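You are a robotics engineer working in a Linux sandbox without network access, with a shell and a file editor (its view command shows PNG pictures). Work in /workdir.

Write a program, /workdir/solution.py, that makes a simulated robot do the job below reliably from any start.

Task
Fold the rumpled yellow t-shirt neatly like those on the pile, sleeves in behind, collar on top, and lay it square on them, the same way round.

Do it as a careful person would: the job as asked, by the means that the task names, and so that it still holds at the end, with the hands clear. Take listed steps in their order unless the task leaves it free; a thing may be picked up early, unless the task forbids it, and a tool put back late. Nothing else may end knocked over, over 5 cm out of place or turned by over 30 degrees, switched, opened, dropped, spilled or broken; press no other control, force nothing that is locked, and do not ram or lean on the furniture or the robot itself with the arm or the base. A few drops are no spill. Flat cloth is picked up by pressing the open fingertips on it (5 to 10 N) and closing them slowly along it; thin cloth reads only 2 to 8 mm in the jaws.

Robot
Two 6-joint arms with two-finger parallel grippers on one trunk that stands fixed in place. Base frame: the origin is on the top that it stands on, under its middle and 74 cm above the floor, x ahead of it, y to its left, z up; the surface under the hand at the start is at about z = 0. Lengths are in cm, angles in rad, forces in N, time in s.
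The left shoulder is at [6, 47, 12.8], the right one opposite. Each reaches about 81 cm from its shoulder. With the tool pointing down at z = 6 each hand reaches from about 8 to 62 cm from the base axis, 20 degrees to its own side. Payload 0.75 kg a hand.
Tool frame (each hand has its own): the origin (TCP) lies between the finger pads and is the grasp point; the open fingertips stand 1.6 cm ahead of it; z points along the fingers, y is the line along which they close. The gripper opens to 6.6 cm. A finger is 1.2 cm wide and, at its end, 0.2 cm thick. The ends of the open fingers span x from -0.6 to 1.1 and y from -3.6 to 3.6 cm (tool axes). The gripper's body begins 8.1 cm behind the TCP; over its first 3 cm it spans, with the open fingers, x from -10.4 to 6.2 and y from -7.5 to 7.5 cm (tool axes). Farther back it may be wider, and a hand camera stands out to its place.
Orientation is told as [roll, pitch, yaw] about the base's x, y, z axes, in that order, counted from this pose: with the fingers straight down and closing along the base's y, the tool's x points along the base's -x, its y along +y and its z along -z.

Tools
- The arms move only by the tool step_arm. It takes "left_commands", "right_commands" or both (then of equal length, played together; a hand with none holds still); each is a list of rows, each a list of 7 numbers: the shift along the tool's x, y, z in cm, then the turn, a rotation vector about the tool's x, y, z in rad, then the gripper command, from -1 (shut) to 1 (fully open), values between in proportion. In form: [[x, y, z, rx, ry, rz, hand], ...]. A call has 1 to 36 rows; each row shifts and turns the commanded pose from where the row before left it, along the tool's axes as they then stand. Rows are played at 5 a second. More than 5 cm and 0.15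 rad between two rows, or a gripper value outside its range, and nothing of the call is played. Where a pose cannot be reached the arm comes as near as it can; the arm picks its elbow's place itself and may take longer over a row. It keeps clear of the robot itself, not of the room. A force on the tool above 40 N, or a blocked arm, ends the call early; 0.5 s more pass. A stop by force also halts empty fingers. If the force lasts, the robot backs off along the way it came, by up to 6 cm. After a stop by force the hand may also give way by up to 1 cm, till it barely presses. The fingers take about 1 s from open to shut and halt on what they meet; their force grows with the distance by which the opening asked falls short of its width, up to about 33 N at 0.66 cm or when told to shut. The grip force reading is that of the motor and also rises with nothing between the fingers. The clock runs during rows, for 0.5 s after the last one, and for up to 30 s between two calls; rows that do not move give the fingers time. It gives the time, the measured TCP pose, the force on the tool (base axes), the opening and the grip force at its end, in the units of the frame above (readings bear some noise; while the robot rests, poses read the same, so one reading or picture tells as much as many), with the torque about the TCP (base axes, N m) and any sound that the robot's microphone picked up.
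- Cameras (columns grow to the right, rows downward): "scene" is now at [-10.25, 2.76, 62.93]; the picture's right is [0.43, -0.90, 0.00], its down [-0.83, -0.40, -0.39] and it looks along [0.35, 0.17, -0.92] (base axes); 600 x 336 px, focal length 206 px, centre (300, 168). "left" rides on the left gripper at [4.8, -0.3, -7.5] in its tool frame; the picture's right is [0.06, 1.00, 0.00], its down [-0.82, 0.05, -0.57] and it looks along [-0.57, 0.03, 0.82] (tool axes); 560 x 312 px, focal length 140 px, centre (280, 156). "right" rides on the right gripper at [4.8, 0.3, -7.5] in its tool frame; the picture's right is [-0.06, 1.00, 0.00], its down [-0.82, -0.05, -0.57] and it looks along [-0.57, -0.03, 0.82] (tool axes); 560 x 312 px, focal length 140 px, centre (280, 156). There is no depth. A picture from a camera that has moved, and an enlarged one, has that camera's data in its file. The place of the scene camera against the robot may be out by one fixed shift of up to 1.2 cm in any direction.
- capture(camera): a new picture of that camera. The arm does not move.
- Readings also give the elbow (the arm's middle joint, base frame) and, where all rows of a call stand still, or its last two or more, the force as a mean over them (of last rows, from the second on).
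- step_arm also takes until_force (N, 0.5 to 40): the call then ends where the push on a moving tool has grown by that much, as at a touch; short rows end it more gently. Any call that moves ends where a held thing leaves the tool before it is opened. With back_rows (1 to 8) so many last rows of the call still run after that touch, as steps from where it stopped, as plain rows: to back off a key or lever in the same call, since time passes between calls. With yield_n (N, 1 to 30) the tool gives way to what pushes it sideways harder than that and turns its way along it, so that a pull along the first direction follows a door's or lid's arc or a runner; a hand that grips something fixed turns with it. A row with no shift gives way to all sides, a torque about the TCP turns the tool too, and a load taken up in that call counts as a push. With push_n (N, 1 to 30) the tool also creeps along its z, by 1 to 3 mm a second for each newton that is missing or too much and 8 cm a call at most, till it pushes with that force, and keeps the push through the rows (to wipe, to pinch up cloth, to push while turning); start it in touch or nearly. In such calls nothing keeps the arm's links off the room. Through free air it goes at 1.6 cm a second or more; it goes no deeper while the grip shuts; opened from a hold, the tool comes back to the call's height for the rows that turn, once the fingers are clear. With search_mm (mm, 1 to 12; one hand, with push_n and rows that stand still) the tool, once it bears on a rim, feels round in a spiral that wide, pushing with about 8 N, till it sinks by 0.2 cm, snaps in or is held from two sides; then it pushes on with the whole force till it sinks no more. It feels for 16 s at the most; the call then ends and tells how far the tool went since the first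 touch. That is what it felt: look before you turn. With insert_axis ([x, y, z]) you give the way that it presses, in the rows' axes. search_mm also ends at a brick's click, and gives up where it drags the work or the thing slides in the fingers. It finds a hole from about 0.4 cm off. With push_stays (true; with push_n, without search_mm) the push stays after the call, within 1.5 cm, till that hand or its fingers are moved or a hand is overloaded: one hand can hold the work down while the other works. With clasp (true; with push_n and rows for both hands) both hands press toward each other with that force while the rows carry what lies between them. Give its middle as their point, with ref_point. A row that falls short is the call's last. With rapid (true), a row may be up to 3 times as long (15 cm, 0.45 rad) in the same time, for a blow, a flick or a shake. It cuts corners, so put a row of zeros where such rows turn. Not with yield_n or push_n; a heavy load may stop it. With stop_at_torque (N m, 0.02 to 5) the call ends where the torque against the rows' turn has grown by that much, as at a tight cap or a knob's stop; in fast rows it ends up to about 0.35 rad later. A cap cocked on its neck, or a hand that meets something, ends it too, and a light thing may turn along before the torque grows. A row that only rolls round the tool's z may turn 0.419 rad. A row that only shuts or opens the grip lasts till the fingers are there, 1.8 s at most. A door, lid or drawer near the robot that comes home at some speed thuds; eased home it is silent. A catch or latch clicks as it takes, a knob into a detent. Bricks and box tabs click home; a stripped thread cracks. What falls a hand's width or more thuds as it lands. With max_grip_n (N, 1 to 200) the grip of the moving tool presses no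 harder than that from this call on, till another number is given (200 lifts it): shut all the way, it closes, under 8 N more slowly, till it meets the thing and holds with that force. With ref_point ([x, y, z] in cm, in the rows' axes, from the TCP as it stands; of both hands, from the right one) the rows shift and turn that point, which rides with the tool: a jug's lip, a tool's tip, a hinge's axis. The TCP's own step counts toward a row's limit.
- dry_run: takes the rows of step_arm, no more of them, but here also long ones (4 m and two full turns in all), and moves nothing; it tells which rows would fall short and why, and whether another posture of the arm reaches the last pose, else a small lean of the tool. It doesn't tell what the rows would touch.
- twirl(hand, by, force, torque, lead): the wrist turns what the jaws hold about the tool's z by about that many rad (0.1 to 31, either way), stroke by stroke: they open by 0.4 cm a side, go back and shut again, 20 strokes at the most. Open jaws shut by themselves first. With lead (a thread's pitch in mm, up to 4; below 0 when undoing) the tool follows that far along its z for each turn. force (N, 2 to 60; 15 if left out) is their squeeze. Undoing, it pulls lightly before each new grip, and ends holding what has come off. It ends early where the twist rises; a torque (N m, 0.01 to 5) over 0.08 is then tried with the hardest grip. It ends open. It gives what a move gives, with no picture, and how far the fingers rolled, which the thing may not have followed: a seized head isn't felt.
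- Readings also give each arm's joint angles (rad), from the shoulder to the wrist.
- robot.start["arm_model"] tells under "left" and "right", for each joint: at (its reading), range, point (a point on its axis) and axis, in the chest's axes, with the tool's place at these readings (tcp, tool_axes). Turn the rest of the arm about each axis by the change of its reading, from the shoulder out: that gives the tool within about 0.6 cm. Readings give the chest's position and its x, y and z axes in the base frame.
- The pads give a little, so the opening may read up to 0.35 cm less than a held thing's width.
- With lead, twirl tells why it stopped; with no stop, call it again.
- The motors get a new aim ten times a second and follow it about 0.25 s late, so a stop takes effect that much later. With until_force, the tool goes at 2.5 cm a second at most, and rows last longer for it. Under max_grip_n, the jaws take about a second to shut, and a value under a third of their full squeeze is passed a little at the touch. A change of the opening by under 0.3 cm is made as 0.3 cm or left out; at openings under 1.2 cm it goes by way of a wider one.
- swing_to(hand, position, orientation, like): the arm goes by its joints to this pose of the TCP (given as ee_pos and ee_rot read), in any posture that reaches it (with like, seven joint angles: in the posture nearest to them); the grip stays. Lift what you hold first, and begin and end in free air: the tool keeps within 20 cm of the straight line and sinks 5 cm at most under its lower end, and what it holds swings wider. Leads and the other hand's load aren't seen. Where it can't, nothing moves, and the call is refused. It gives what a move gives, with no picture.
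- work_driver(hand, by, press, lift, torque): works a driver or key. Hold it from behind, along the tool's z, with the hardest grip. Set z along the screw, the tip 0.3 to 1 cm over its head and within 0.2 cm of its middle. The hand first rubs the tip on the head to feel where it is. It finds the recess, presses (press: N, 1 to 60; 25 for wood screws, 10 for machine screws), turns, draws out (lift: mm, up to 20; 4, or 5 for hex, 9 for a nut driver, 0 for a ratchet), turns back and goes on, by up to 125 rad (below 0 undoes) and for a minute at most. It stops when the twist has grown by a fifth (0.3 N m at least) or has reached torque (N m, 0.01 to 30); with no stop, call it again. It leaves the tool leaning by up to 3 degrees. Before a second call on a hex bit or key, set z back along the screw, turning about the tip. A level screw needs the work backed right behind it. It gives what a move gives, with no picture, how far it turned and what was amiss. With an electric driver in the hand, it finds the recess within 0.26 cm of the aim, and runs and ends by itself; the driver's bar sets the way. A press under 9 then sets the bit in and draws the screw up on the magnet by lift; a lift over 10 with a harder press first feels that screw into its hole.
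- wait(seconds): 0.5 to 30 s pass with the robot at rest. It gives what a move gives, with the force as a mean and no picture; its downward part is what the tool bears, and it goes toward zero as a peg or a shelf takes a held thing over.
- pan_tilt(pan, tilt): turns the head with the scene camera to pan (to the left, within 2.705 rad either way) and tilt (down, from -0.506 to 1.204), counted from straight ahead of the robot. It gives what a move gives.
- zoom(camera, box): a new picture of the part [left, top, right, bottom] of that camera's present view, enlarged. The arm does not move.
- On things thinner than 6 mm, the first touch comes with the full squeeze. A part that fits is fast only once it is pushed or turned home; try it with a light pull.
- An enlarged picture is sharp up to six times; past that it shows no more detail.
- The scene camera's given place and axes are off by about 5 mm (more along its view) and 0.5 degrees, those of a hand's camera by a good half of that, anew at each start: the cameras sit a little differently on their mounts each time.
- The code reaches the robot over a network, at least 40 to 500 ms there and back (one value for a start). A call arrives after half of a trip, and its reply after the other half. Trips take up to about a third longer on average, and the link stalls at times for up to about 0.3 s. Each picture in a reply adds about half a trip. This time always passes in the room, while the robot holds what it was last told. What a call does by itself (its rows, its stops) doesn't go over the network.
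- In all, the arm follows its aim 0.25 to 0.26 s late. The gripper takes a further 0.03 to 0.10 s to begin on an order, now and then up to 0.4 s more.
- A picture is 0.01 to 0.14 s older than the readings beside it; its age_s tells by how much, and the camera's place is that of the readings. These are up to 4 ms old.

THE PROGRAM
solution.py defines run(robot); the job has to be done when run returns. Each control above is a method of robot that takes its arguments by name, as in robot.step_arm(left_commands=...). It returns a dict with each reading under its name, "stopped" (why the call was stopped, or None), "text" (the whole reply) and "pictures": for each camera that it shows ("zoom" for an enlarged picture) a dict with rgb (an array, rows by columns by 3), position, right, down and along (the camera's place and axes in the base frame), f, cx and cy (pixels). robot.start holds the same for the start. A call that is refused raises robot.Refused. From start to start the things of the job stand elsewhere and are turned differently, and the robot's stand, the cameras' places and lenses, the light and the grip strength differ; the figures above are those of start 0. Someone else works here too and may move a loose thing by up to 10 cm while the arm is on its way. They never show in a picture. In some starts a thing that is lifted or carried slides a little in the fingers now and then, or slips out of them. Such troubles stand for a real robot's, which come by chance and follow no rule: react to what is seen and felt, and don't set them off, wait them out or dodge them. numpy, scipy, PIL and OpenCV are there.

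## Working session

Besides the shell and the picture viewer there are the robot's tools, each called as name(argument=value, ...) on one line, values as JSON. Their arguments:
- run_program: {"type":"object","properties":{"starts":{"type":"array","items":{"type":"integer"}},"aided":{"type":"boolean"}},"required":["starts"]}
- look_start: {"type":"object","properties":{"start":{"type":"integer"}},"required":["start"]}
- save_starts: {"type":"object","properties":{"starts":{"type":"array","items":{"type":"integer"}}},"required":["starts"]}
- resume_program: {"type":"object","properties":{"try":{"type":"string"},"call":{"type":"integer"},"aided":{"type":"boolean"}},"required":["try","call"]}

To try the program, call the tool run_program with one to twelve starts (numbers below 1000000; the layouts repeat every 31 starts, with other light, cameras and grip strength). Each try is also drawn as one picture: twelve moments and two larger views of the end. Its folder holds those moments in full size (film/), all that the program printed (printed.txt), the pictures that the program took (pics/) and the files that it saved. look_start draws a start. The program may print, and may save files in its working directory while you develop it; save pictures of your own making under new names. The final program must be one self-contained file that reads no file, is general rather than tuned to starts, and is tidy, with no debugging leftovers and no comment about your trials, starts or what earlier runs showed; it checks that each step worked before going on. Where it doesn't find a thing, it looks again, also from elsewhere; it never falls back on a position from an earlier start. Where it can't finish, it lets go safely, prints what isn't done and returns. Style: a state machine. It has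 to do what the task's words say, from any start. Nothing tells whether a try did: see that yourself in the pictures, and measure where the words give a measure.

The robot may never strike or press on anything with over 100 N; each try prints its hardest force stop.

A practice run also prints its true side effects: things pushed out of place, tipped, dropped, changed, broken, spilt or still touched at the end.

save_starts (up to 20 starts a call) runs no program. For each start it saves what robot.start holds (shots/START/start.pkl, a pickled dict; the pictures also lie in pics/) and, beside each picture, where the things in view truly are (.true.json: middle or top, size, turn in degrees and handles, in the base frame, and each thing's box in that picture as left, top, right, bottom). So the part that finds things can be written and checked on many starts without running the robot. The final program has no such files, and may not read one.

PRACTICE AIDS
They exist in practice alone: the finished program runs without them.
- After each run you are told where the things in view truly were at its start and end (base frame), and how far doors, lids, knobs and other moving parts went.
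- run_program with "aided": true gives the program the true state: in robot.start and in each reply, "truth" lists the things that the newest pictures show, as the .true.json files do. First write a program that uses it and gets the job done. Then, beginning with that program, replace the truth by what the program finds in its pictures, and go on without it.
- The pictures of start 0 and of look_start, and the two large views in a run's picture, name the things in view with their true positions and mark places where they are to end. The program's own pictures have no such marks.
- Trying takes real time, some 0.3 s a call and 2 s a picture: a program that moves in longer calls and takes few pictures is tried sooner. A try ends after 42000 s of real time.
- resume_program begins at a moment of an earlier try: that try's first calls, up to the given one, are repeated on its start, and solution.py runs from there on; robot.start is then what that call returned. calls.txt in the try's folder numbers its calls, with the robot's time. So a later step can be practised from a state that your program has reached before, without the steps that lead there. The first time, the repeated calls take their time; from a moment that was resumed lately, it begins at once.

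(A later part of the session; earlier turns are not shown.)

View /workdir/view/a.png

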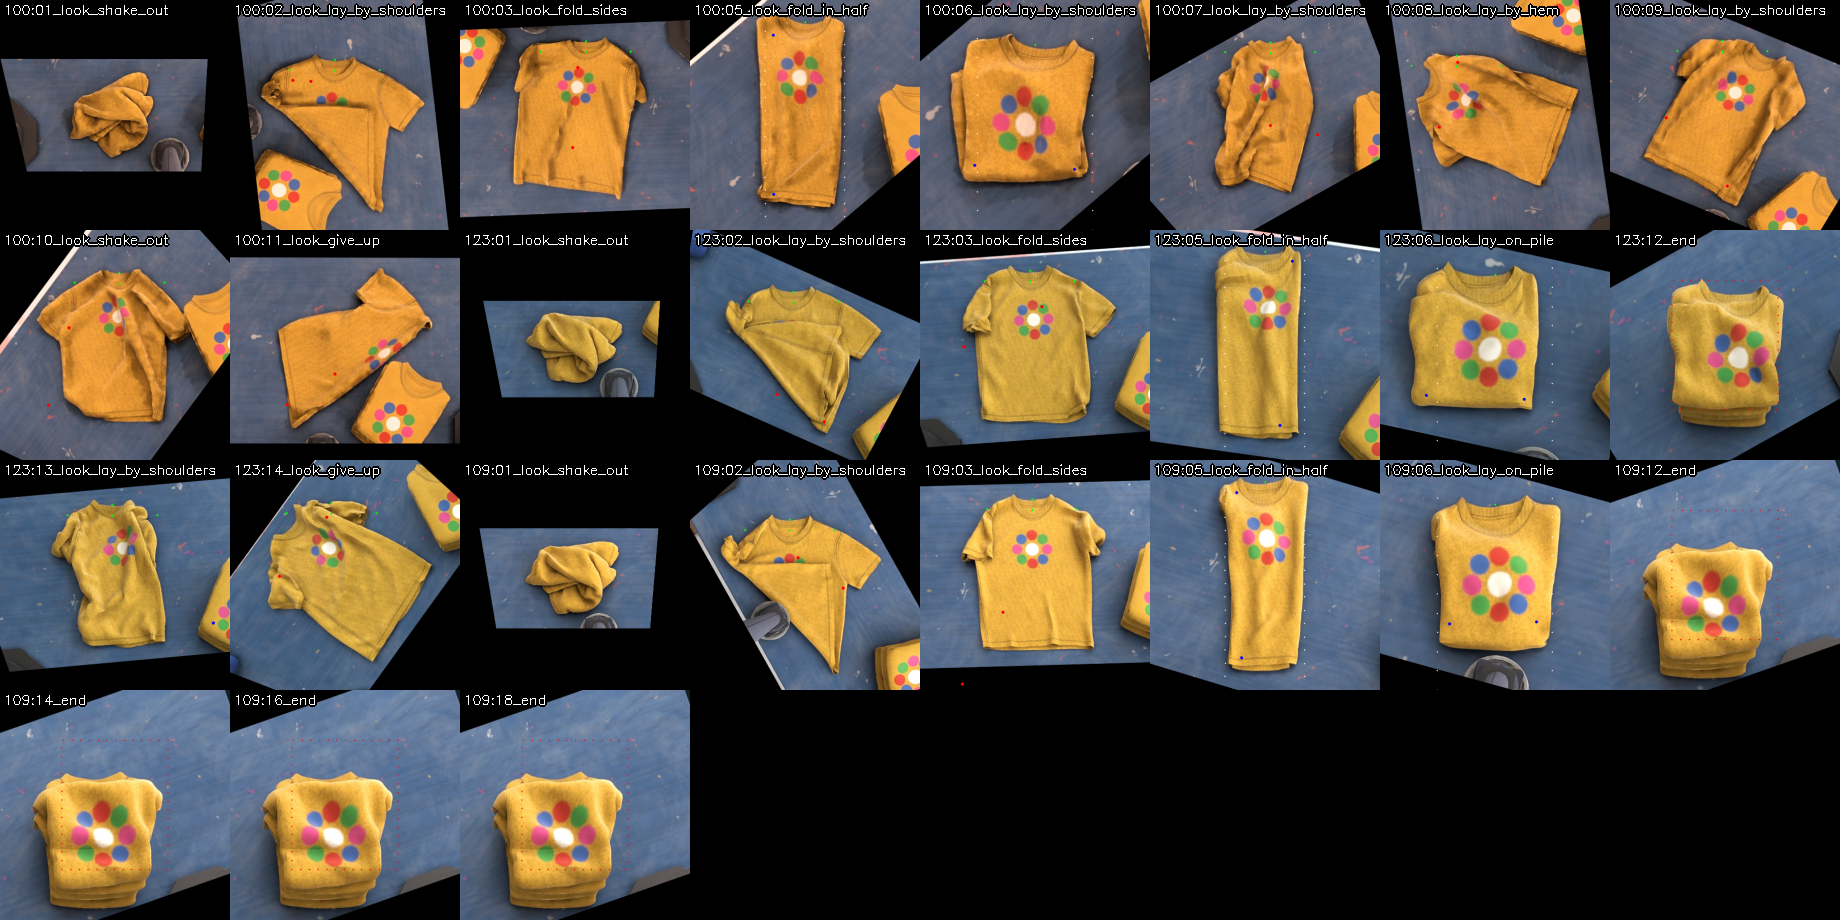

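```bash
cd /workdir; cat src/h_survey.py; cat src/d_pattern.py
```

```text
# ---------------------------------------------------------------- where to work

def reach_cost(side, points, height=0.0):
    """How awkward it is for a hand to work above these points of the table."""
    distance = np.linalg.norm(points - SHOULDER[side][:2], axis=-1)
    stretch = np.hypot(distance, max(height - 13, 0)) - 0.5 * min(height, 14)
    return (0.01 * excess(stretch - 56) + 0.5 * excess(stretch - 69) + 0.2 * excess(22 - distance)
            + 0.5 * excess(12 - post_gap(side, points, height)))


def pair_cost(points, height=0.0):
    """How awkward it is for both hands to work above their points at once."""
    cost = 30 * excess(-0.1 - unit(points["left"] - points["right"])[..., 1])
    for side in SIDES:
        arm, other = (points[each] - SHOULDER[side][:2] for each in (side, OTHER[side]))
        share = np.clip((other * arm).sum(-1) / ((arm * arm).sum(-1) + 1e-6), 0, 1)
        cost += reach_cost(side, points[side], height)
        cost += 0.1 * excess(13 - np.linalg.norm(other - share[..., None] * arm, axis=-1))
    return cost


def snug_cost(points):
    """How awkward it is for hands that work close together to lean away from each other."""
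    return sum(20 * excess(0.2 - (unit(points[side] - points[OTHER[side]])
                                  * unit(SHOULDER[side][:2] - points[side])).sum(-1)) for side in SIDES)


def both_ways(first, second):
    """The two ways to share two things out between the hands."""
    return [{"left": first, "right": second}, {"left": second, "right": first}]


class Floor:
    """How ill each point of the table suits cloth that only lies there, and cloth that has to be seen and pinched."""

    def __init__(self, eyes):
        points, edge = TABLE_GRID.points(), eyes.table.top.field
        self.things = things = np.minimum(eyes.table.things.field, eyes.pile.distance(points))
        hidden = eyes.behind_pile(eyes.PILE_MARGIN).field
        self.blocked = excess(1.5 - things) + 0.03 * excess(5 - things)
        self.loose = 0.15 * np.minimum(self.blocked, 16) + 0.08 * np.clip(edge + 2, 0, 12) + 0.1 * np.clip(2 - hidden, 0, 4)
        post = np.min([post_distance(at_height(points, height)) for height in (8, 18, 28)], 0)
        self.snags = 0.06 * np.minimum(excess(3 - things), 25) + 0.12 * excess(5 - post)
        self.firm = excess(2.5 - np.minimum(things, hidden)) + excess(edge + 2.5) + 0.05 * excess(edge + 6)
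        self.middles = points[(self.firm < 0.5) & (np.abs(points[..., 1]) < 44) & (points[..., 0] > 0) & (points % 2 == 0).all(-1)]
        room = np.minimum(things, -edge) - 0.3 * np.linalg.norm(points - (25, 0), axis=-1)
        self.middle = points.reshape(-1, 2)[room.argmax()]


class Places:
    """Frames on the table, each with a cost, and the further costs of working in them."""

    def __init__(self, floor, origins, angles, costs):
        self.floor, self.origins, self.angles, self.costs = floor, origins, angles, costs
        self.v = direction(angles)
        self.u = self.v[:, ::-1] * (1, -1)

    @classmethod
    def free_for(cls, floor, body, sleeves):
        """The frames in which a shirt lies fairly free, given the points of its body and of its sleeves, which may ride up on things."""
        origins, angles, costs = [], [], []
        for angle in np.radians(np.arange(-180, 180, 7.5)):
            turned = Frame((0, 0), angle).world(np.vstack([body, sleeves]))
            origins.append(floor.middles - turned.mean(0))
            angles.append(np.full(len(floor.middles), angle))
            points = origins[-1][:, None] + turned
            costs.append(TABLE_GRID.pick(floor.loose, points).sum(1) + TABLE_GRID.pick(floor.blocked, points[:, :len(body)]).max(1)
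                         + 0.01 * np.linalg.norm(floor.middles - (20, 0), axis=1))
        costs = np.concatenate(costs)
        kept = costs < costs.min() + 30
        return cls(floor, np.vstack(origins)[kept], np.concatenate(angles)[kept], costs[kept])

    def world(self, local):
        return self.origins + local[0] * self.u + local[1] * self.v

    def pair(self, spots, shift=(0, 0), height=0.0):
        """The cost in each frame of having the hands above these spots."""
        return pair_cost({side: self.world(np.add(spot, shift)) for side, spot in spots.items()}, height)

    def firm(self, *spots):
        """The cost in each frame of needing these spots on the table and in plain view."""
        return sum(TABLE_GRID.pick(self.floor.firm, self.world(spot)) for spot in spots)

    def snags(self, *spots):
        """The cost in each frame of having cloth swing past these spots."""
        return sum(TABLE_GRID.pick(self.floor.snags, self.world(spot)) for spot in spots)

    def lay(self, spots, way, profile):
        """The cost in each frame of laying cloth down along a way, with the hands ending on these spots."""
        back, between = -profile[0, 0] * np.array(way), spots["left"] - spots["right"]
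        curtain = spots["right"] + np.outer(np.linspace(-0.08, 1.08, 8), between)
        snags = self.snags(*(spot + share * back for spot in curtain for share in (0.6, 0.8, 1)))
        return self.pair(spots) + self.pair(spots, back, profile[0, 1]) + snags

    def scoop(self, creases):
        """The cost in each frame of having the hands scoop up the creases at these spots, leaning in from either side."""
        cost = self.pair(creases) + snug_cost({side: self.world(spot) for side, spot in creases.items()})
        for side, spot in creases.items():
            span = np.linalg.norm(at_height(self.world(spot + (7 * np.sign(spot[0]), 0)), 19) - SHOULDER[side], axis=-1)
            cost += self.room_to_scoop(spot) + 0.05 * excess(span - 53) + excess(span - 57.5)
        return cost

    def room_to_scoop(self, spot):
        """The cost in each frame of the things in the way of a hand that scoops up the crease at this spot."""
        beside = [TABLE_GRID.pick(self.floor.things, self.world(spot + (np.sign(spot[0]) * u, v))) for u in (1, 4.5, 8) for v in (-2, 2)]
        return excess(0.8 - np.min(beside, 0)) + self.firm(spot)

    def best(self, costs):
        total = self.costs + costs
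        return float(total.min()), Frame(self.origins[total.argmin()], self.angles[total.argmin()])


# The shirt's parts and pinches in its own frame, and the ways of the hands as (way still to go, height).
BODY = lattice(np.linspace(-HALF_WIDTH, HALF_WIDTH, 9), np.linspace(-LENGTH, -2, 11))
SLEEVES = np.array([(way * u, v) for way in (1, -1) for u, v in ((19, -7), (24, -10), (18, -12), (21.5, -14), (19, -18))])
DIAGONAL = Frame((-4.75, -26.75), -2.25)
NECK_SPOT, SHOULDER_SPOT, CORNER_SPOT = np.array([6.6, -2.8]), (12.3, -4.0), (13.4, HEM_PINCH)
SHEET_SLOPE = slope_down(40, 6)
DIAGONAL_SLOPE = slope_down(30, 6, 1.5)
TRAIL_SLOPE = slope_down(51, 4, 6)
HALF_LEVEL, GRIP_FROM_FOLD, HALF_FOLD_TRAVEL = -22.1, 5.4, 23.0
HALF_FOLD_RISE = np.array([(25, 4), (29, 8.5), (35, 12.5)])
HALF_FOLD_SLOPE = np.array([(24, 13), (15, 13), (9.5, 12.5), (5.5, 9), (2.5, 5.3), (0, 1.5)])
PACKET_SLOPE = np.array([(-15, 20), (-15, 16), (-12.3, 12.2), (-9.3, 8.8), (-6, 5.7), (-2.8, 3.3), (0, 1.5)])
FAN_SLOPE = np.array([(31, 20), (25, 16.5), (19, 12), (13, 7.5), (6.5, 3.3), (0, 0)])
FAN_PINCHES, FAN_CREASES = (CREASE + 0.55, HEM_CREASE - 0.2), (CREASE + 1.2, HEM_CREASE + 1.3)
RIDGE, BIGHT, FAN_DRAG = 2.0, 2.1, 5.0


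def fan_way(pinch, crease):
    """A hand's way, as (offset from the middle line, height), that first drags the far side out and then folds back over it."""
    held = pinch - RIDGE
    height = held + crease - BIGHT
    return np.vstack([FAN_SLOPE + (-crease - FAN_DRAG - 0.23 * (held + crease), height),
                      np.linspace((-crease - 1, height), (held, 1.0), 5)])


def on_diagonal(points, way):
    """Where points of the shirt come to lie when it is laid out from its left cuff, held on this side, and its right corner."""
    local = DIAGONAL.local(points)
    return np.stack([way * local[..., 0], -np.abs(local[..., 1])], -1)


def fold_spots(way, top_hand):
    """The ends of a side's crease, shared out between the hands."""
    return {top_hand: np.array([way * CREASE, TOP_PINCH]), OTHER[top_hand]: np.array([way * HEM_CREASE, HEM_PINCH])}


def across(spot, right_hand):
    """A spot on the shirt's right and its mirror image, shared out between the hands."""
    return {right_hand: np.array(spot), OTHER[right_hand]: np.array(spot) * (-1, 1)}


class Survey:
    """The best places on this table for each step, as (cost, frame), with an eye to the steps that follow."""

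    def __init__(self, eyes):
        self.pile, self.floor = eyes.pile, Floor(eyes)
        self.edge_of = {side: -int(SIGN[side]) if self.pile.frame.v[0] > 0 else int(SIGN[side]) for side in SIDES}
        self.strips = {key: place for way in (1, -1) for key, place in self._strips(way).items()}

    def _strips(self, way):
        """Where to lay the shirt as its sides are folded, by the side that is pinched and the hand at the collar."""
        places = Places.free_for(self.floor, lattice(way * np.linspace(-11, 12, 7), np.linspace(-LENGTH, -1, 11)),
                                 lattice(way * np.array([-14, 16]), (-5, -15, -25, -38)))
        costs = places.firm(*lattice((-CREASE, CREASE), (TOP_PINCH, -22, HEM_PINCH)), (0, 0), (0, -LENGTH))
        costs += places.snags(*lattice(way * np.array([-13, 10, 15]), np.linspace(-LENGTH - 1, 0, 8)))
        costs += self._halving(places) + 0.3 * wrapped(places.angles - self.pile.frame.angle) ** 2
        top, hem = map(fan_way, FAN_PINCHES, FAN_CREASES)
        return {(way, side): places.best(costs + sum(
            places.pair({side: (way * top[k, 0], TOP_PINCH), OTHER[side]: (way * hem[k, 0], HEM_PINCH)}, height=(top[k, 1] + hem[k, 1]) / 2)
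            for k in (0, len(FAN_SLOPE) - 1, -1))) for side in SIDES}

    def _halving(self, places):
        """The cost in each frame of folding a strip in half and scooping it up."""
        middle = {side: np.array([(CREASE - 2) * self.edge_of[side], HALF_LEVEL]) for side in SIDES}
        costs = places.pair(middle) + places.pair(middle, (0, -HALF_FOLD_TRAVEL))
        costs += places.pair(middle, (0, HALF_FOLD_RISE[-1, 0] - HALF_FOLD_TRAVEL), HALF_FOLD_RISE[-1, 1])
        costs += snug_cost({side: places.world(spot + (0, -8)) for side, spot in middle.items()})
        costs += 0.5 * places.firm(*lattice((-CREASE, 0, CREASE), [HALF_LEVEL - HALF_FOLD_TRAVEL - 1]))
        costs += sum(0.3 * excess(13 - np.linalg.norm(places.world(spot - (0, HALF_FOLD_TRAVEL)), axis=1)) for spot in middle.values())
        cramped = [places.room_to_scoop(spot) for spot in lattice((-CREASE, CREASE), [HALF_LEVEL + GRIP_FROM_FOLD - HALF_FOLD_TRAVEL])]
        return costs + np.minimum(0.4 * np.maximum(*cramped), 4) + 0.5 * np.minimum(*cramped)

    def shifted(self, frame, shifts):
        return Places(self.floor, frame.world(shifts), np.full(len(shifts), frame.angle), 0.0)

    def packet(self, frame, creases, shifts):
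        """How ill the hands could scoop up a folded shirt at these spots of its creases, after each of some shifts."""
        places = self.shifted(frame, shifts)
        return places.scoop(creases) + 0.15 * places.firm(*lattice((-CREASE, 0, CREASE), (0, HALF_LEVEL)))

    def _flat(self):
        """The places for the whole shirt, and the cost in each of going on to fold it."""
        places = Places.free_for(self.floor, BODY, SLEEVES)
        later = np.min([cost + places.pair(fold_spots(way, side))
                        + places.firm(*fold_spots(way, side).values(), (way * 14, -LENGTH), (way * 14, -30))
                        for (way, side), (cost, _) in self.strips.items()], 0)
        return places, later + places.firm((-8, 0), (8, 0))

    @functools.cache
    def sheet(self, spot, right_hand):
        """Where to lay the whole shirt, held by its shoulders or by the corners of its hem."""
        places, later = self._flat
        way = (0, 1 if spot == SHOULDER_SPOT else -1)
        return places.best(later + places.lay(across(spot, right_hand), way, SHEET_SLOPE))

    def suits_hem(self):
        """Whether laying the shirt by its hem is not much more awkward here than by its shoulders."""
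        hem, shoulders = (min(self.sheet(spot, hand)[0] for hand in SIDES) for spot in (CORNER_SPOT, SHOULDER_SPOT))
        return hem < shoulders + 15

    @functools.cache
    def diagonal(self, first, way, cuff):
        """Where to lay the shirt out between its left (-1) or right cuff, in the first hand on this side, and its far corner."""
        places = Places.free_for(self.floor, on_diagonal(BODY[DIAGONAL.local(BODY)[:, 1] < 1], way), on_diagonal(SLEEVES, way))
        later = np.minimum(*(self.sheet(SHOULDER_SPOT, hand)[0] + places.pair(
            {side: on_diagonal(spot * (-cuff, 1), way) for side, spot in across(SHOULDER_SPOT, hand).items()}) for hand in SIDES))
        later += places.firm(*on_diagonal(lattice((-12, 0, 12), [-2]), way))
        if way == cuff:
            later += 10 + min(self.sheet(CORNER_SPOT, hand)[0] for hand in SIDES) - min(self.strips.values(), key=cost_of)[0]
        return places.best(later + places.lay(across((way * 24, 0), first), (0, 1), DIAGONAL_SLOPE))

    @functools.cache
    def trail(self, side, cuff):
        """Where one hand draws the shirt out by this cuff, so that the other hand reaches its far end."""
        places = Places.free_for(self.floor, lattice((-6, 0, 6), np.arange(-48, -5, 4)), lattice([0], (-4, 0)))
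        costs = sum(places.pair({side: (0, 0), OTHER[side]: (0, v)}) + places.firm((0, v)) for v in (-48, -38))
        costs += reach_cost(side, places.world((0, -TRAIL_SLOPE[0, 0])), TRAIL_SLOPE[0, 1])
        costs += min(self.diagonal(side, way, cuff)[0] for way in (1, -1))
        return places.best(costs + 4 * (1 - np.cos(places.angles - SIGN[side] * math.pi / 4)))


# ---------------------------------------------------------------- the shirt's pattern

# The flat shirt (cm): u from its middle line, v from the middle of its neck.
LENGTH, HALF_WIDTH, PRINT_DEPTH = 43.2, 15.3, 14.4
CREASE, HEM_CREASE = 9.1, 7.5
TOP_PINCH, HEM_PINCH = -3.3, 2.0 - LENGTH
HALF_OUTLINE = np.array([(0, -0.2), (5.6, 0.8), (7, -0.2), (13.2, -2.9), (24.5, -10.2), (18.8, -18.7),
                         (HALF_WIDTH, -17.2), (HALF_WIDTH, -LENGTH)])
OUTLINE = np.vstack([HALF_OUTLINE, HALF_OUTLINE[:0:-1] * (-1, 1)])
HALF_TOP = np.array([(0, -0.3), (1, -0.23), (2, -0.11), (3, 0.1), (4, 0.39), (4.5, 0.64), (5, 0.98), (5.5, 0.93),
                     (6, 0.54), (6.5, 0.06), (7, -0.19), (8, -0.66), (9, -1.12), (10, -1.53), (14, -3.5)])
NECKLINE = np.array([(u, -5.7 + 0.105 * u ** 2 + 0.0008 * u ** 4) for u in np.linspace(-5.2, 5.2, 27)])
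PRINT_RIMS = np.vstack([radius * direction(np.radians(np.arange(0, 360, 30))) + middle for radius, middle in
                        [(1.73, (0, 0))] + [(1.39, 4.02 * direction(petal * math.pi / 4)) for petal in range(8)]])


def tips_of(silhouette, depth=3.0):
    """The corners of a silhouette, as (index on its outline, inward direction, sharpness)."""
    outline = silhouette.outline
    step = round(depth / 0.25)
    before, after = np.roll(outline, step, 0) - outline, np.roll(outline, -step, 0) - outline
    inwards = unit(unit(before) + unit(after))
    sharpness = np.where(silhouette.distance(outline + 0.5 * (before + after)) < 0,
                         math.pi - np.arccos(np.clip((unit(before) * unit(after)).sum(1), -1, 1)), 0)
    return [(k, inwards[k], float(sharpness[k])) for k in range(len(outline))
            if sharpness[k] > 0.5 and sharpness[k] >= np.roll(sharpness, step - k)[:2 * step + 1].max()]


def likely_hems(silhouette):
    """Straight edges between two corners that may be the hem: (doubt, frame, width), the best first."""
    outline, found = silhouette.outline, []
    corners = [index for index, _, sharpness in tips_of(silhouette) if sharpness > 0.6]
    for first, second in itertools.permutations(corners, 2):
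        ring = np.roll(outline, -first, 0)
        last = (second - first) % len(outline)
        width = np.linalg.norm(ring[last] - ring[0])
        if not 23 < width < 36 or 0.25 * last > 1.3 * width:
            continue
        frame = Frame((ring[0] + ring[last]) / 2, heading(ring[last] - ring[0]) + QUARTER)
        if frame.local(silhouette.centre)[1] < 0:
            frame = Frame(frame.origin, frame.angle + math.pi)
        ring = frame.local(ring)
        doubt = ((width - 30.8) / 2.5) ** 2 + (np.abs(ring[:last, 1]).mean() / 0.9) ** 2
        doubt += excess((34 - ring[:, 1].max()) / 4) + excess((ring[:, 1].max() - 47) / 2)
        for corner, way in ((0, -1), (last, 1)):
            flank = (ring[(corner + way * np.arange(12, 76)) % len(ring)] - ring[corner]) * (-np.sign(ring[corner, 0]), 1)
            slant = np.median(np.arctan2(flank[:, 0], flank[:, 1]))
            doubt += (slant / (0.21 if slant < 0 else 0.49)) ** 2 + np.abs(flank @ direction(-slant)).mean() ** 2
        found.append((float(doubt), frame, float(width)))
    return sorted(found, key=lambda entry: entry[0])


def top_edge(reach):
    """The points of the collar's and shoulders' edge that lie within reach of the middle line."""
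    half = HALF_TOP[HALF_TOP[:, 0] <= reach]
    return np.vstack([half[:0:-1] * (-1, 1), half])


def laid(pattern, origins, ups):
    """The points of a pattern as they lie in each of many frames."""
    pattern = np.atleast_2d(pattern)
    return origins[:, None] + pattern[:, :1] * (ups[:, ::-1] * (1, -1))[:, None] + pattern[:, 1:] * ups[:, None]


def likely_collars(silhouette, reach=10.0):
    """The stretches of the outline that look most like the collar: (error, frame at the neck), the best first."""
    top, ups = top_edge(reach), silhouette.normals(21)
    necks = (np.roll(silhouette.outline, 21, 0) + np.roll(silhouette.outline, -21, 0)) / 2 - 0.95 * ups
    errors = (silhouette.distance(laid(top, necks, ups)) ** 2).mean(1)
    shoulders = np.maximum(top[:, :1] * (1, -1) - 6, 0) / 4

    def residuals(values):
        bent = top * (1 + values[3] / 10, 1) + np.outer(shoulders @ values[4:], (0, 1))
        return np.concatenate([silhouette.distance(Frame(values[:2], values[2] / 8).world(bent)), 0.75 * values[3:]])

    dips = [k for k in np.argsort(errors) if errors[k] <= np.roll(errors, 10 - k)[:21].min()]
    fits = [least_squares(residuals, [*necks[k], 8 * heading(ups[k]), 0, 0, 0], max_nfev=15) for k in dips[:5]]
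    return [(math.sqrt(2 * fit.cost / len(top)), Frame(fit.x[:2], fit.x[2] / 8))
            for fit in sorted(fits, key=lambda fit: fit.cost)]


def farthest(points, axis, way, marks):
    """The indices of the points of an outline that lie farthest one way along an axis, at marks of the other axis."""
    aside = np.abs(points[:, 1 - axis] - np.reshape(marks, (-1, 1)))
    return (way * points[:, axis] - 200 * np.maximum(aside - 0.4, 0)).argmax(1)


class Edge:
    """The straight line nearest to one side of an outline between two marks, as far as that side is in plain view."""

    def __init__(self, points, plain, axis, way, low, high, usual):
        marks = np.linspace(low, high, 29)
        found = farthest(points, axis, way, marks)
        marks, values = marks[plain[found]], points[found[plain[found]], axis]
        self.seen = len(marks) > 3
        if not self.seen:
            marks, values = np.zeros(1), np.array([usual])
        first, second = np.nonzero(marks[:, None] - marks > 4)
        self.slope = float(np.median((values[second] - values[first]) / (marks[second] - marks[first]))) if len(first) > 5 else 0.0
        self.offset = float(np.median(values - self.slope * marks))
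        self.roughness = float(np.sqrt(np.mean((values - self.at(marks)) ** 2)))
        self.bulge = float(np.max(way * (values - self.at(marks))))

    def at(self, mark):
        return self.offset + self.slope * mark


class Trunk:
    """The hem and the sides of a shirt that lies face up.

    Its frame has its origin at the neck and runs along the shirt's middle line, as one open side
    (1 on the right, -1 on the left) tells it or else along the creases of the folded sides.
    """

    def __init__(self, outline, plain, neck, open_side=0):
        self.open_side = open_side
        frame, span = neck, sorted((-4 * open_side, 13.5 * open_side)) if open_side else (-3, 3)
        for _ in range(4):
            self.frame, self.outline = frame, frame.local(outline)
            self.hem = Edge(self.outline, plain, 1, -1, *span, -LENGTH)
            self.length = -self.hem.offset
            self.sides = {way: Edge(self.outline, plain, 0, way, 3 - self.length, 19 - self.length if open_side else -4,
                                    way * (HALF_WIDTH if open_side else CREASE)) for way in (-1, 1)}
            if open_side:
                slope = (self.sides[open_side].at(8 - self.length) - open_side * HALF_WIDTH) / (8 - self.length)
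            else:
                span = [side.at(2 - self.length) - 2 * way for way, side in self.sides.items()]
                slope = np.mean([side.slope for side in self.sides.values()])
            frame = frame.moved(twist=-math.atan(slope))
        self.top = float(self.outline[:, 1].max())

    def crease_ends(self, way, top, hem):
        """Where to pinch a crease that lies so far out at the shoulder and at the hem."""
        shoulder = self.outline[farthest(self.outline, 1, 1, way * top)[0], 1] - 2.0
        return (np.array([way * top, np.clip(shoulder, TOP_PINCH - 1.5, TOP_PINCH + 0.8)]),
                np.array([way * hem, self.hem.at(way * hem) + 3.0]))

    def edge_at(self, way, v):
        """The outermost point of one side within a finger's width of this level."""
        return np.array([way * (way * self.outline[farthest(self.outline, 0, way, v + np.linspace(-1, 1, 5)), 0]).max(), v])

    def reach(self, way, v):
        """How far out one side lies at this level."""
        return way * self.sides[way].at(v)

    def width(self, v):
        return self.reach(1, v) + self.reach(-1, v)
```

```bash
cd /workdir; sed -n 75,302p src/e_room.py; cat dev/folded.py | head -40; cat dev/past.py | head -50
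```

```text
        marks = opened(patch & ~cloth & (colours.max(-1) > 0.4 * np.median(colours[patch & cloth][:, 0])), 7)
        marks = patches(widened(marks, 9), 35 * grid.per_cm ** 2)
        if marks:
            found.append((Region(grid, patch), Region(grid, marks[0])))
    return sorted(found, key=lambda pair: -pair[1].area)


def fit_pile(view, cloth, mark):
    """Fits the top shirt's edges that face away from the camera, with the print off its middle."""
    along = np.linspace(-0.7, 0.7, 12)[:, None]
    outwards = np.repeat([(1, 0), (-1, 0), (0, -1), (0, 1)], len(along), axis=0)
    rim = (outwards + np.tile(along, (4, 1)) * outwards[:, ::-1]) * (Pile.HALF_SIZE - (0.3, 0.4))

    def residuals(values):
        frame = Frame(values[:2], values[2] / 10)
        gaps = cloth.distance(frame.world(rim))
        hides_side = ((rim - frame.local(view.position)) * outwards).sum(-1) > 2
        gaps = np.where(hides_side, gaps, np.maximum(gaps, 0) + 0.1 * np.minimum(gaps, 0))
        return np.concatenate([gaps, np.tile(frame.local(mark.centre) - Pile.PRINT, 12)])

    starts = [np.array([*Frame(mark.centre, angle).world(-Pile.PRINT), 10 * angle])
              for angle in np.radians(np.arange(0, 360, 6))]
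    start = min(starts, key=lambda values: np.minimum(np.abs(residuals(values)), 3).sum())
    best = least_squares(residuals, start, loss="cauchy", f_scale=0.6, diff_step=1e-3)
    return Pile(Frame(best.x[:2], wrapped(best.x[2] / 10))), float(np.abs(best.fun).mean())


class Table:
    """How far a point is from the table's edge and from the things that stand on it."""

    def __init__(self, view):
        floor = at_height(TABLE_GRID.points(), 0.0)
        cloth = widened(view.sample(255 * yellow(view.rgb).astype(np.uint8), floor) > 0, 9)
        tone = np.log(cv2.medianBlur(view.sample(view.rgb, floor), 5) + 6.0)
        change = tone - np.median(tone[widened(cloth, 21) & ~cloth], axis=0)
        light = change.mean(-1)
        hue = np.linalg.norm(change - light[..., None], axis=-1)
        bare = patches(opened((np.abs(light + 0.2) < 0.8) & (hue < 0.12 - 0.1 * np.minimum(light, 0)), 5))[0]
        top = TABLE_GRID.filled(cv2.convexHull(TABLE_GRID.points()[bare].astype(np.float32))[:, 0])
        things = opened(top & ~bare & ~cloth, 9)
        things |= np.linalg.norm(floor, axis=-1) < POST_FOOT_RADIUS
        for shoulder in SHOULDER.values():
            things |= np.linalg.norm(floor[..., :2] - shoulder[:2], axis=-1) < ARM_FOOT_RADIUS
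        self.top, self.things = Region(TABLE_GRID, top), Region(TABLE_GRID, things)


class Sight:
    """The shirt as one close-up shows it: its silhouette, where that is its own edge, its print and its ridges."""

    WHOLE_PRINT, STEEP_SHADE, NECKLINE_LIKENESS = 38.0, 0.15, 0.027

    def __init__(self, view, silhouette, plain, height):
        self.view, self.silhouette, self.plain = view, silhouette, plain
        per_cm = silhouette.grid.per_cm
        points = silhouette.grid.points()
        colours = view.sample(view.rgb, at_height(points, height))
        lit = colours.max(-1) > 0.4 * np.median(colours[silhouette.mask][:, 0])
        inside = ~widened(~patches(widened(silhouette.mask, 25))[0], 33)
        marks = opened(inside & ~yellow(colours) & lit, 7)
        groups = patches(widened(marks, 15))
        self.marks = marks & groups[0] if groups else marks
        red, green, blue = np.moveaxis(colours.astype(float), -1, 0)
        self.print, self.red_print = points[self.marks], points[self.marks & (red > 1.7 * green) & (blue < green + 0.06 * red)]
        self.print_middle = None
        if len(self.print) > self.WHOLE_PRINT * per_cm ** 2:
            self.print_middle = np.array(cv2.minEnclosingCircle(self.print.astype(np.float32))[0])
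        bare = ~widened(~yellow(colours), 9) & (silhouette.field < -1.0)
        light = np.log(colours[..., :2].sum(-1) + 10.0)
        shade = cv2.GaussianBlur(light * bare, (0, 0), 2.6) / (cv2.GaussianBlur(1.0 * bare, (0, 0), 2.6) + 1e-6)
        slopes = np.stack(np.gradient(shade), -1) * per_cm
        steep = bare & (np.linalg.norm(slopes, axis=-1) > self.STEEP_SHADE)
        self.ridges, self.slopes = points[steep], slopes[steep]
        self.unevenness = np.where(bare, np.clip(np.linalg.norm(slopes, axis=-1) - 0.08, 0, 0.3), 0.3)
        lines = cv2.GaussianBlur(light, (0, 0), 2.2) - cv2.GaussianBlur(light, (0, 0), 0.75)
        self.seams = cv2.dilate(np.clip(lines, 0, 0.04) * bare, np.ones((2, 2)))

    def area_of(self, points, frame, middle, half_size):
        """The area that those of some points of the silhouette's grid cover which lie in a rectangle of a frame."""
        inside = box_distance(frame.local(points) - middle, half_size) < 0
        return float(inside.sum()) / self.silhouette.grid.per_cm ** 2

    def wrinkles(self, trunk):
        """The area of the ridges across a trunk, short of its seams and rounded edges; those along it hang out."""
        left, right = (min(trunk.reach(way, -trunk.length / 2) - 2, 12) for way in (-1, 1))
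        return self.area_of(self.ridges[np.abs(self.slopes @ trunk.frame.v) > self.STEEP_SHADE], trunk.frame,
                            ((right - left) / 2, -2 - trunk.length / 2), ((right + left) / 2, trunk.length / 2 - 5))

    def fit_print(self, angle):
        """The frame of a whole print that points about this way, and how far folds have warped its pattern."""
        marks = Region(self.silhouette.grid, self.marks)
        fit = least_squares(lambda values: marks.distance(Frame(values[:2], values[2] / 4).world(values[3] / 4 * PRINT_RIMS)),
                            [*self.print_middle, 4 * angle, 4.0])
        return Frame(fit.x[:2], fit.x[2] / 4), math.sqrt(np.mean(fit.fun ** 2))

    def collars(self, reach=10.0):
        """The likely collars whose outline is in plain view."""
        hidden = self.silhouette.outline[~self.plain]
        return [(error, frame) for error, frame in likely_collars(self.silhouette, reach)
                if (np.linalg.norm(hidden - frame.origin, axis=1) < 6).sum() < 12]

    def collar_above_print(self, reach):
        """The frame of the collar that fits with the place of the print, or None."""
        if self.print_middle is None:
            return None
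        for error, collar in likely_collars(self.silhouette, reach):
            if error < 0.36 and np.linalg.norm((collar.local(self.print_middle) + (0, PRINT_DEPTH)) / (4, 2.5)) < 1:
                return collar
        return None

    def front_collar(self):
        """The frame of a collar whose deep neckline shows, with smooth cloth and any print in place below it, or None."""
        silhouette, grid = self.silhouette, self.silhouette.grid
        normals = silhouette.normals(16)[::2]
        angles = np.add.outer(np.arctan2(normals[:, 1], normals[:, 0]), np.linspace(-0.4, 0.4, 9)).ravel()
        ups = direction(angles)
        necks = np.repeat(silhouette.outline[::2], 9, 0) + 0.3 * ups
        likeness = np.max([grid.pick(self.seams, laid(NECKLINE * scale, necks, ups)).mean(1)
                           for scale in lattice((0.93, 1, 1.07), np.linspace(0.72, 1.12, 9))], 0)
        likeness -= 0.015 * np.sqrt((silhouette.distance(laid(top_edge(4), necks, ups)) ** 2).mean(1))
        likeness -= 0.08 * grid.pick(self.unevenness, laid(NECKLINE[4:-4] - (0, 1.3), necks, ups)).mean(1)
        if len(self.print):
            stray = np.linalg.norm(self.print[::1 + len(self.print) // 40] - laid((0, -14), necks, ups), axis=-1)
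            doubt = 0.008 * np.maximum(stray - 5.8, 0).mean(1)
            if len(self.red_print):
                petals = self.red_print[::1 + len(self.red_print) // 40] - laid((0, -10), necks, ups)
                aside = np.abs(petals[..., 0] * ups[:, 1:] - petals[..., 1] * ups[:, :1])
                doubt += 0.008 * np.maximum(aside - 1.8, 0).mean(1) + 0.003 * np.maximum(np.linalg.norm(petals, axis=-1).min(1) - 1, 0)
            likeness += 0.012 - np.minimum(doubt, 0.03)
        best = likeness.argmax()
        return Frame(necks[best], angles[best]) if likeness[best] > self.NECKLINE_LIKENESS else None

    def neck(self, angle):
        """The frame at the neck of a folded shirt that points about this way, or None."""
        if self.print_middle is None:
            return None
        frame = Frame(self.print_middle, angle)
        outline = frame.local(self.silhouette.outline)
        frame = frame.moved((0, outline[farthest(outline, 1, 1, 0)[0], 1] + 0.3))
        collar = self.collar_above_print(8)
        if collar is not None and np.linalg.norm(collar.origin - frame.origin) < 3.5:
            return frame.moved(frame.local(collar.origin) * (0.6, 1))
        return frame

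    def neck_opposite(self, hems):
        """The frame at the neck as told by the print and a hem that fits with its place, or None."""
        for doubt, hem, _ in hems if self.print_middle is not None else ():
            if doubt < 6 and np.linalg.norm((hem.local(self.print_middle) - (0, LENGTH - PRINT_DEPTH)) / (3.5, 4)) < 1:
                return self.neck(hem.angle)
        return None

    def trunk(self, neck, open_side=0):
        return Trunk(self.silhouette.outline, self.plain, neck, open_side)


class Eyes:
    """The scene camera and what it has shown of the pile and the table."""

    PAN, TILT = 0.0, 1.2
    PILE_MARGIN = 1.2

    def __init__(self, robot):
        self.robot = robot
        self.correction, self.calibrated = np.zeros(6), False
        self.overview = self.pile = self.table = None

    def turn_head(self, pan=PAN, tilt=TILT):
        self.robot.pan_tilt(pan=pan, tilt=tilt)

    def capture(self):
        self.overview = View(self.robot.capture(camera="scene")["pictures"]["scene"], self.correction)
        return self.overview

    def enlarge(self, points, margin):
        """The raw picture of the part of the view that holds these points."""
        around = np.reshape(points, (-1, 1, 3)) + margin * np.array([(1, 1, 0), (1, -1, 0), (-1, 1, 0), (-1, -1, 0)])
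        pixels = self.overview.pixel(around.reshape(-1, 3))
        size = np.array(self.overview.rgb.shape[1::-1])
        low = np.clip(pixels.min(0), 0, size - 20)
        high = np.clip(pixels.max(0), low + 20, size)
        return self.robot.zoom(camera="scene", box=[*low.tolist(), *high.tolist()])["pictures"]["zoom"]

    def close_up(self, points, margin):
        return View(self.enlarge(points, margin), self.correction)

    def find_pile(self, tolerance=0.8):
        """Looks for the pile in the newest overview, near where it was; keeps the last sighting if it is covered."""
        found = [fit_pile(self.overview, *pair) for pair in top_of_pile(self.overview)]
        found = [(pile, error) for pile, error in found if self.pile is None or pile.shift_from(self.pile) < 18]
        pile, error = min(found, key=lambda entry: entry[1], default=(None, math.inf))
        if error < tolerance:
            self.pile = pile
        return error

    def shadow(self, corners, grid, height):
        """The part of a level plane that shows in line with the body between these corners."""
        corners = self.overview.on_plane(self.overview.pixel(corners), height * UP, UP)
        return Region(grid, grid.filled(cv2.convexHull(corners[:, :2].astype(np.float32))[:, 0]))

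    def behind_pile(self, margin):
        return self.shadow(self.pile.corners(margin), TABLE_GRID, CLOTH_HEIGHT)

    def _cloth(self, view, grid, height, beside_pile=True):
        mask = yellow(view.rgb) & ~(view.covered_by(self.pile.corners(self.PILE_MARGIN)) & beside_pile)
        mask = view.sample(255 * mask.astype(np.uint8), at_height(grid.points(), height)) > 127
        return patches(opened(mask, 3), 30 * grid.per_cm ** 2)

    def find_shirt(self, height=CLOTH_HEIGHT):
        """The shirt beside the pile, or None if the newest overview does not show it."""
        rough = self._cloth(self.overview, TABLE_GRID, height)
        if not rough:
            return None
        points = TABLE_GRID.points()[rough[0]]
        view = self.close_up(at_height(points[::7], 0.0), 4)
        grid = Grid(points.min(0) - 8, points.max(0) + 8, 6)
        fine = self._cloth(view, grid, height)
        if not fine:
            return None
        silhouette = Region(grid, fine[0])
        room = np.minimum(self.behind_pile(self.PILE_MARGIN).distance(silhouette.outline),
                          -self.table.top.distance(silhouette.outline))
        return Sight(view, silhouette, room > 0.6, height)

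    def look_at_pile(self, height):
        """The whole pile as it shows with a shirt on it whose top lies at this height, or None."""
        middle = self.pile.frame.origin
        view, grid = self.close_up(at_height(middle, height), 18), Grid(middle - 24, middle + 24, 6)
        cloth = self._cloth(view, grid, height, beside_pile=False)
        return Sight(view, Region(grid, cloth[0]), None, height) if cloth else None
import sys; sys.path.insert(0,'/workdir/dev')
from past import *
def folded(pattern='/workdir/runs/03[01]_start*',moves=('FOLD_SIDES','FOLD_IN_HALF')):
  for run in sorted(glob.glob(pattern)):
    st={int(l.split(' ',1)[0]):eval(l.split(' ',1)[1]) for l in open(run+'/states.txt')}
    tr={int(l.split(' ',1)[0]):json.loads(l.split(' ',1)[1]) for l in open(run+'/truth.txt')} if glob.glob(run+'/truth.txt') else {}
    fs=[f for f in sorted(glob.glob(run+'/pics/*.png'),key=lambda f:int(f.split('/')[-1].split('_')[0])) if not f.split('/')[-1].startswith('000')]
    calls=[l.split() for l in open(run+'/calls.txt') if re.match(r'\d+ ',l)]
    shots=[int(c[0]) for c in calls if c[-1] in('capture','zoom')]; F=dict(zip(shots,fs))
    e=Eyes(None); e.correction=np.array(next(iter(st.values()))['correction'])
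    for n,d in st.items():
        if n not in F or n-1 not in F or 'state' in d: continue
        if e.pile is not None and d['last_move'] not in moves: continue
        e.robot=Replay(F[n-1],F[n]); e.capture(); e.find_pile()
        if e.table is None: e.table=Table(e.overview)
        if d['last_move'] in moves:
            T=[t for t in tr.get(n,[]) if t['name']=='yellow t-shirt']
            yield run.split('/')[-1].replace('start',''),n,d,e,e.find_shirt({'FOLD_SIDES':.8,'FOLD_IN_HALF':1.4}.get(d['last_move'],.5)),(T[0] if T else {})
import sys,glob,json,re,cv2,numpy as np; sys.path.insert(0,'/workdir/dev')
from sol import *
def pic(f):
    d=json.load(open(f[:-4]+'.json')); d['rgb']=cv2.imread(f)[...,::-1].copy(); return d
class Replay:
    def __init__(S,scene,zoom): S.s,S.z=scene,zoom
    def capture(S,camera): return dict(pictures=dict(scene=pic(S.s)))
    def zoom(S,camera,box): return dict(pictures=dict(zoom=pic(S.z)))
def looks(run):
    """yields (call, state dict or None, eyes, sight) for each scene+zoom pair"""
    st={int(l.split(' ',1)[0]):eval(l.split(' ',1)[1]) for l in open(run+'/states.txt')}
    fs=sorted(glob.glob(run+'/pics/*.png')); e=Eyes(None); e.correction=np.array(next(iter(st.values()))['correction']); keys=sorted(st); out=[]
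    pairs=[(a,b) for a,b in zip(fs,fs[1:]) if a.endswith('scene.png') and b.endswith('zoom.png') and int(a.split('/')[-1][:3])>=11]
    for a,b in pairs:
        e.robot=Replay(a,b); e.capture()
        if e.pile is None: e.find_pile(); e.table=Table(e.overview)
        yield int(a.split('/')[-1][:3]),e,e.find_shirt()
```

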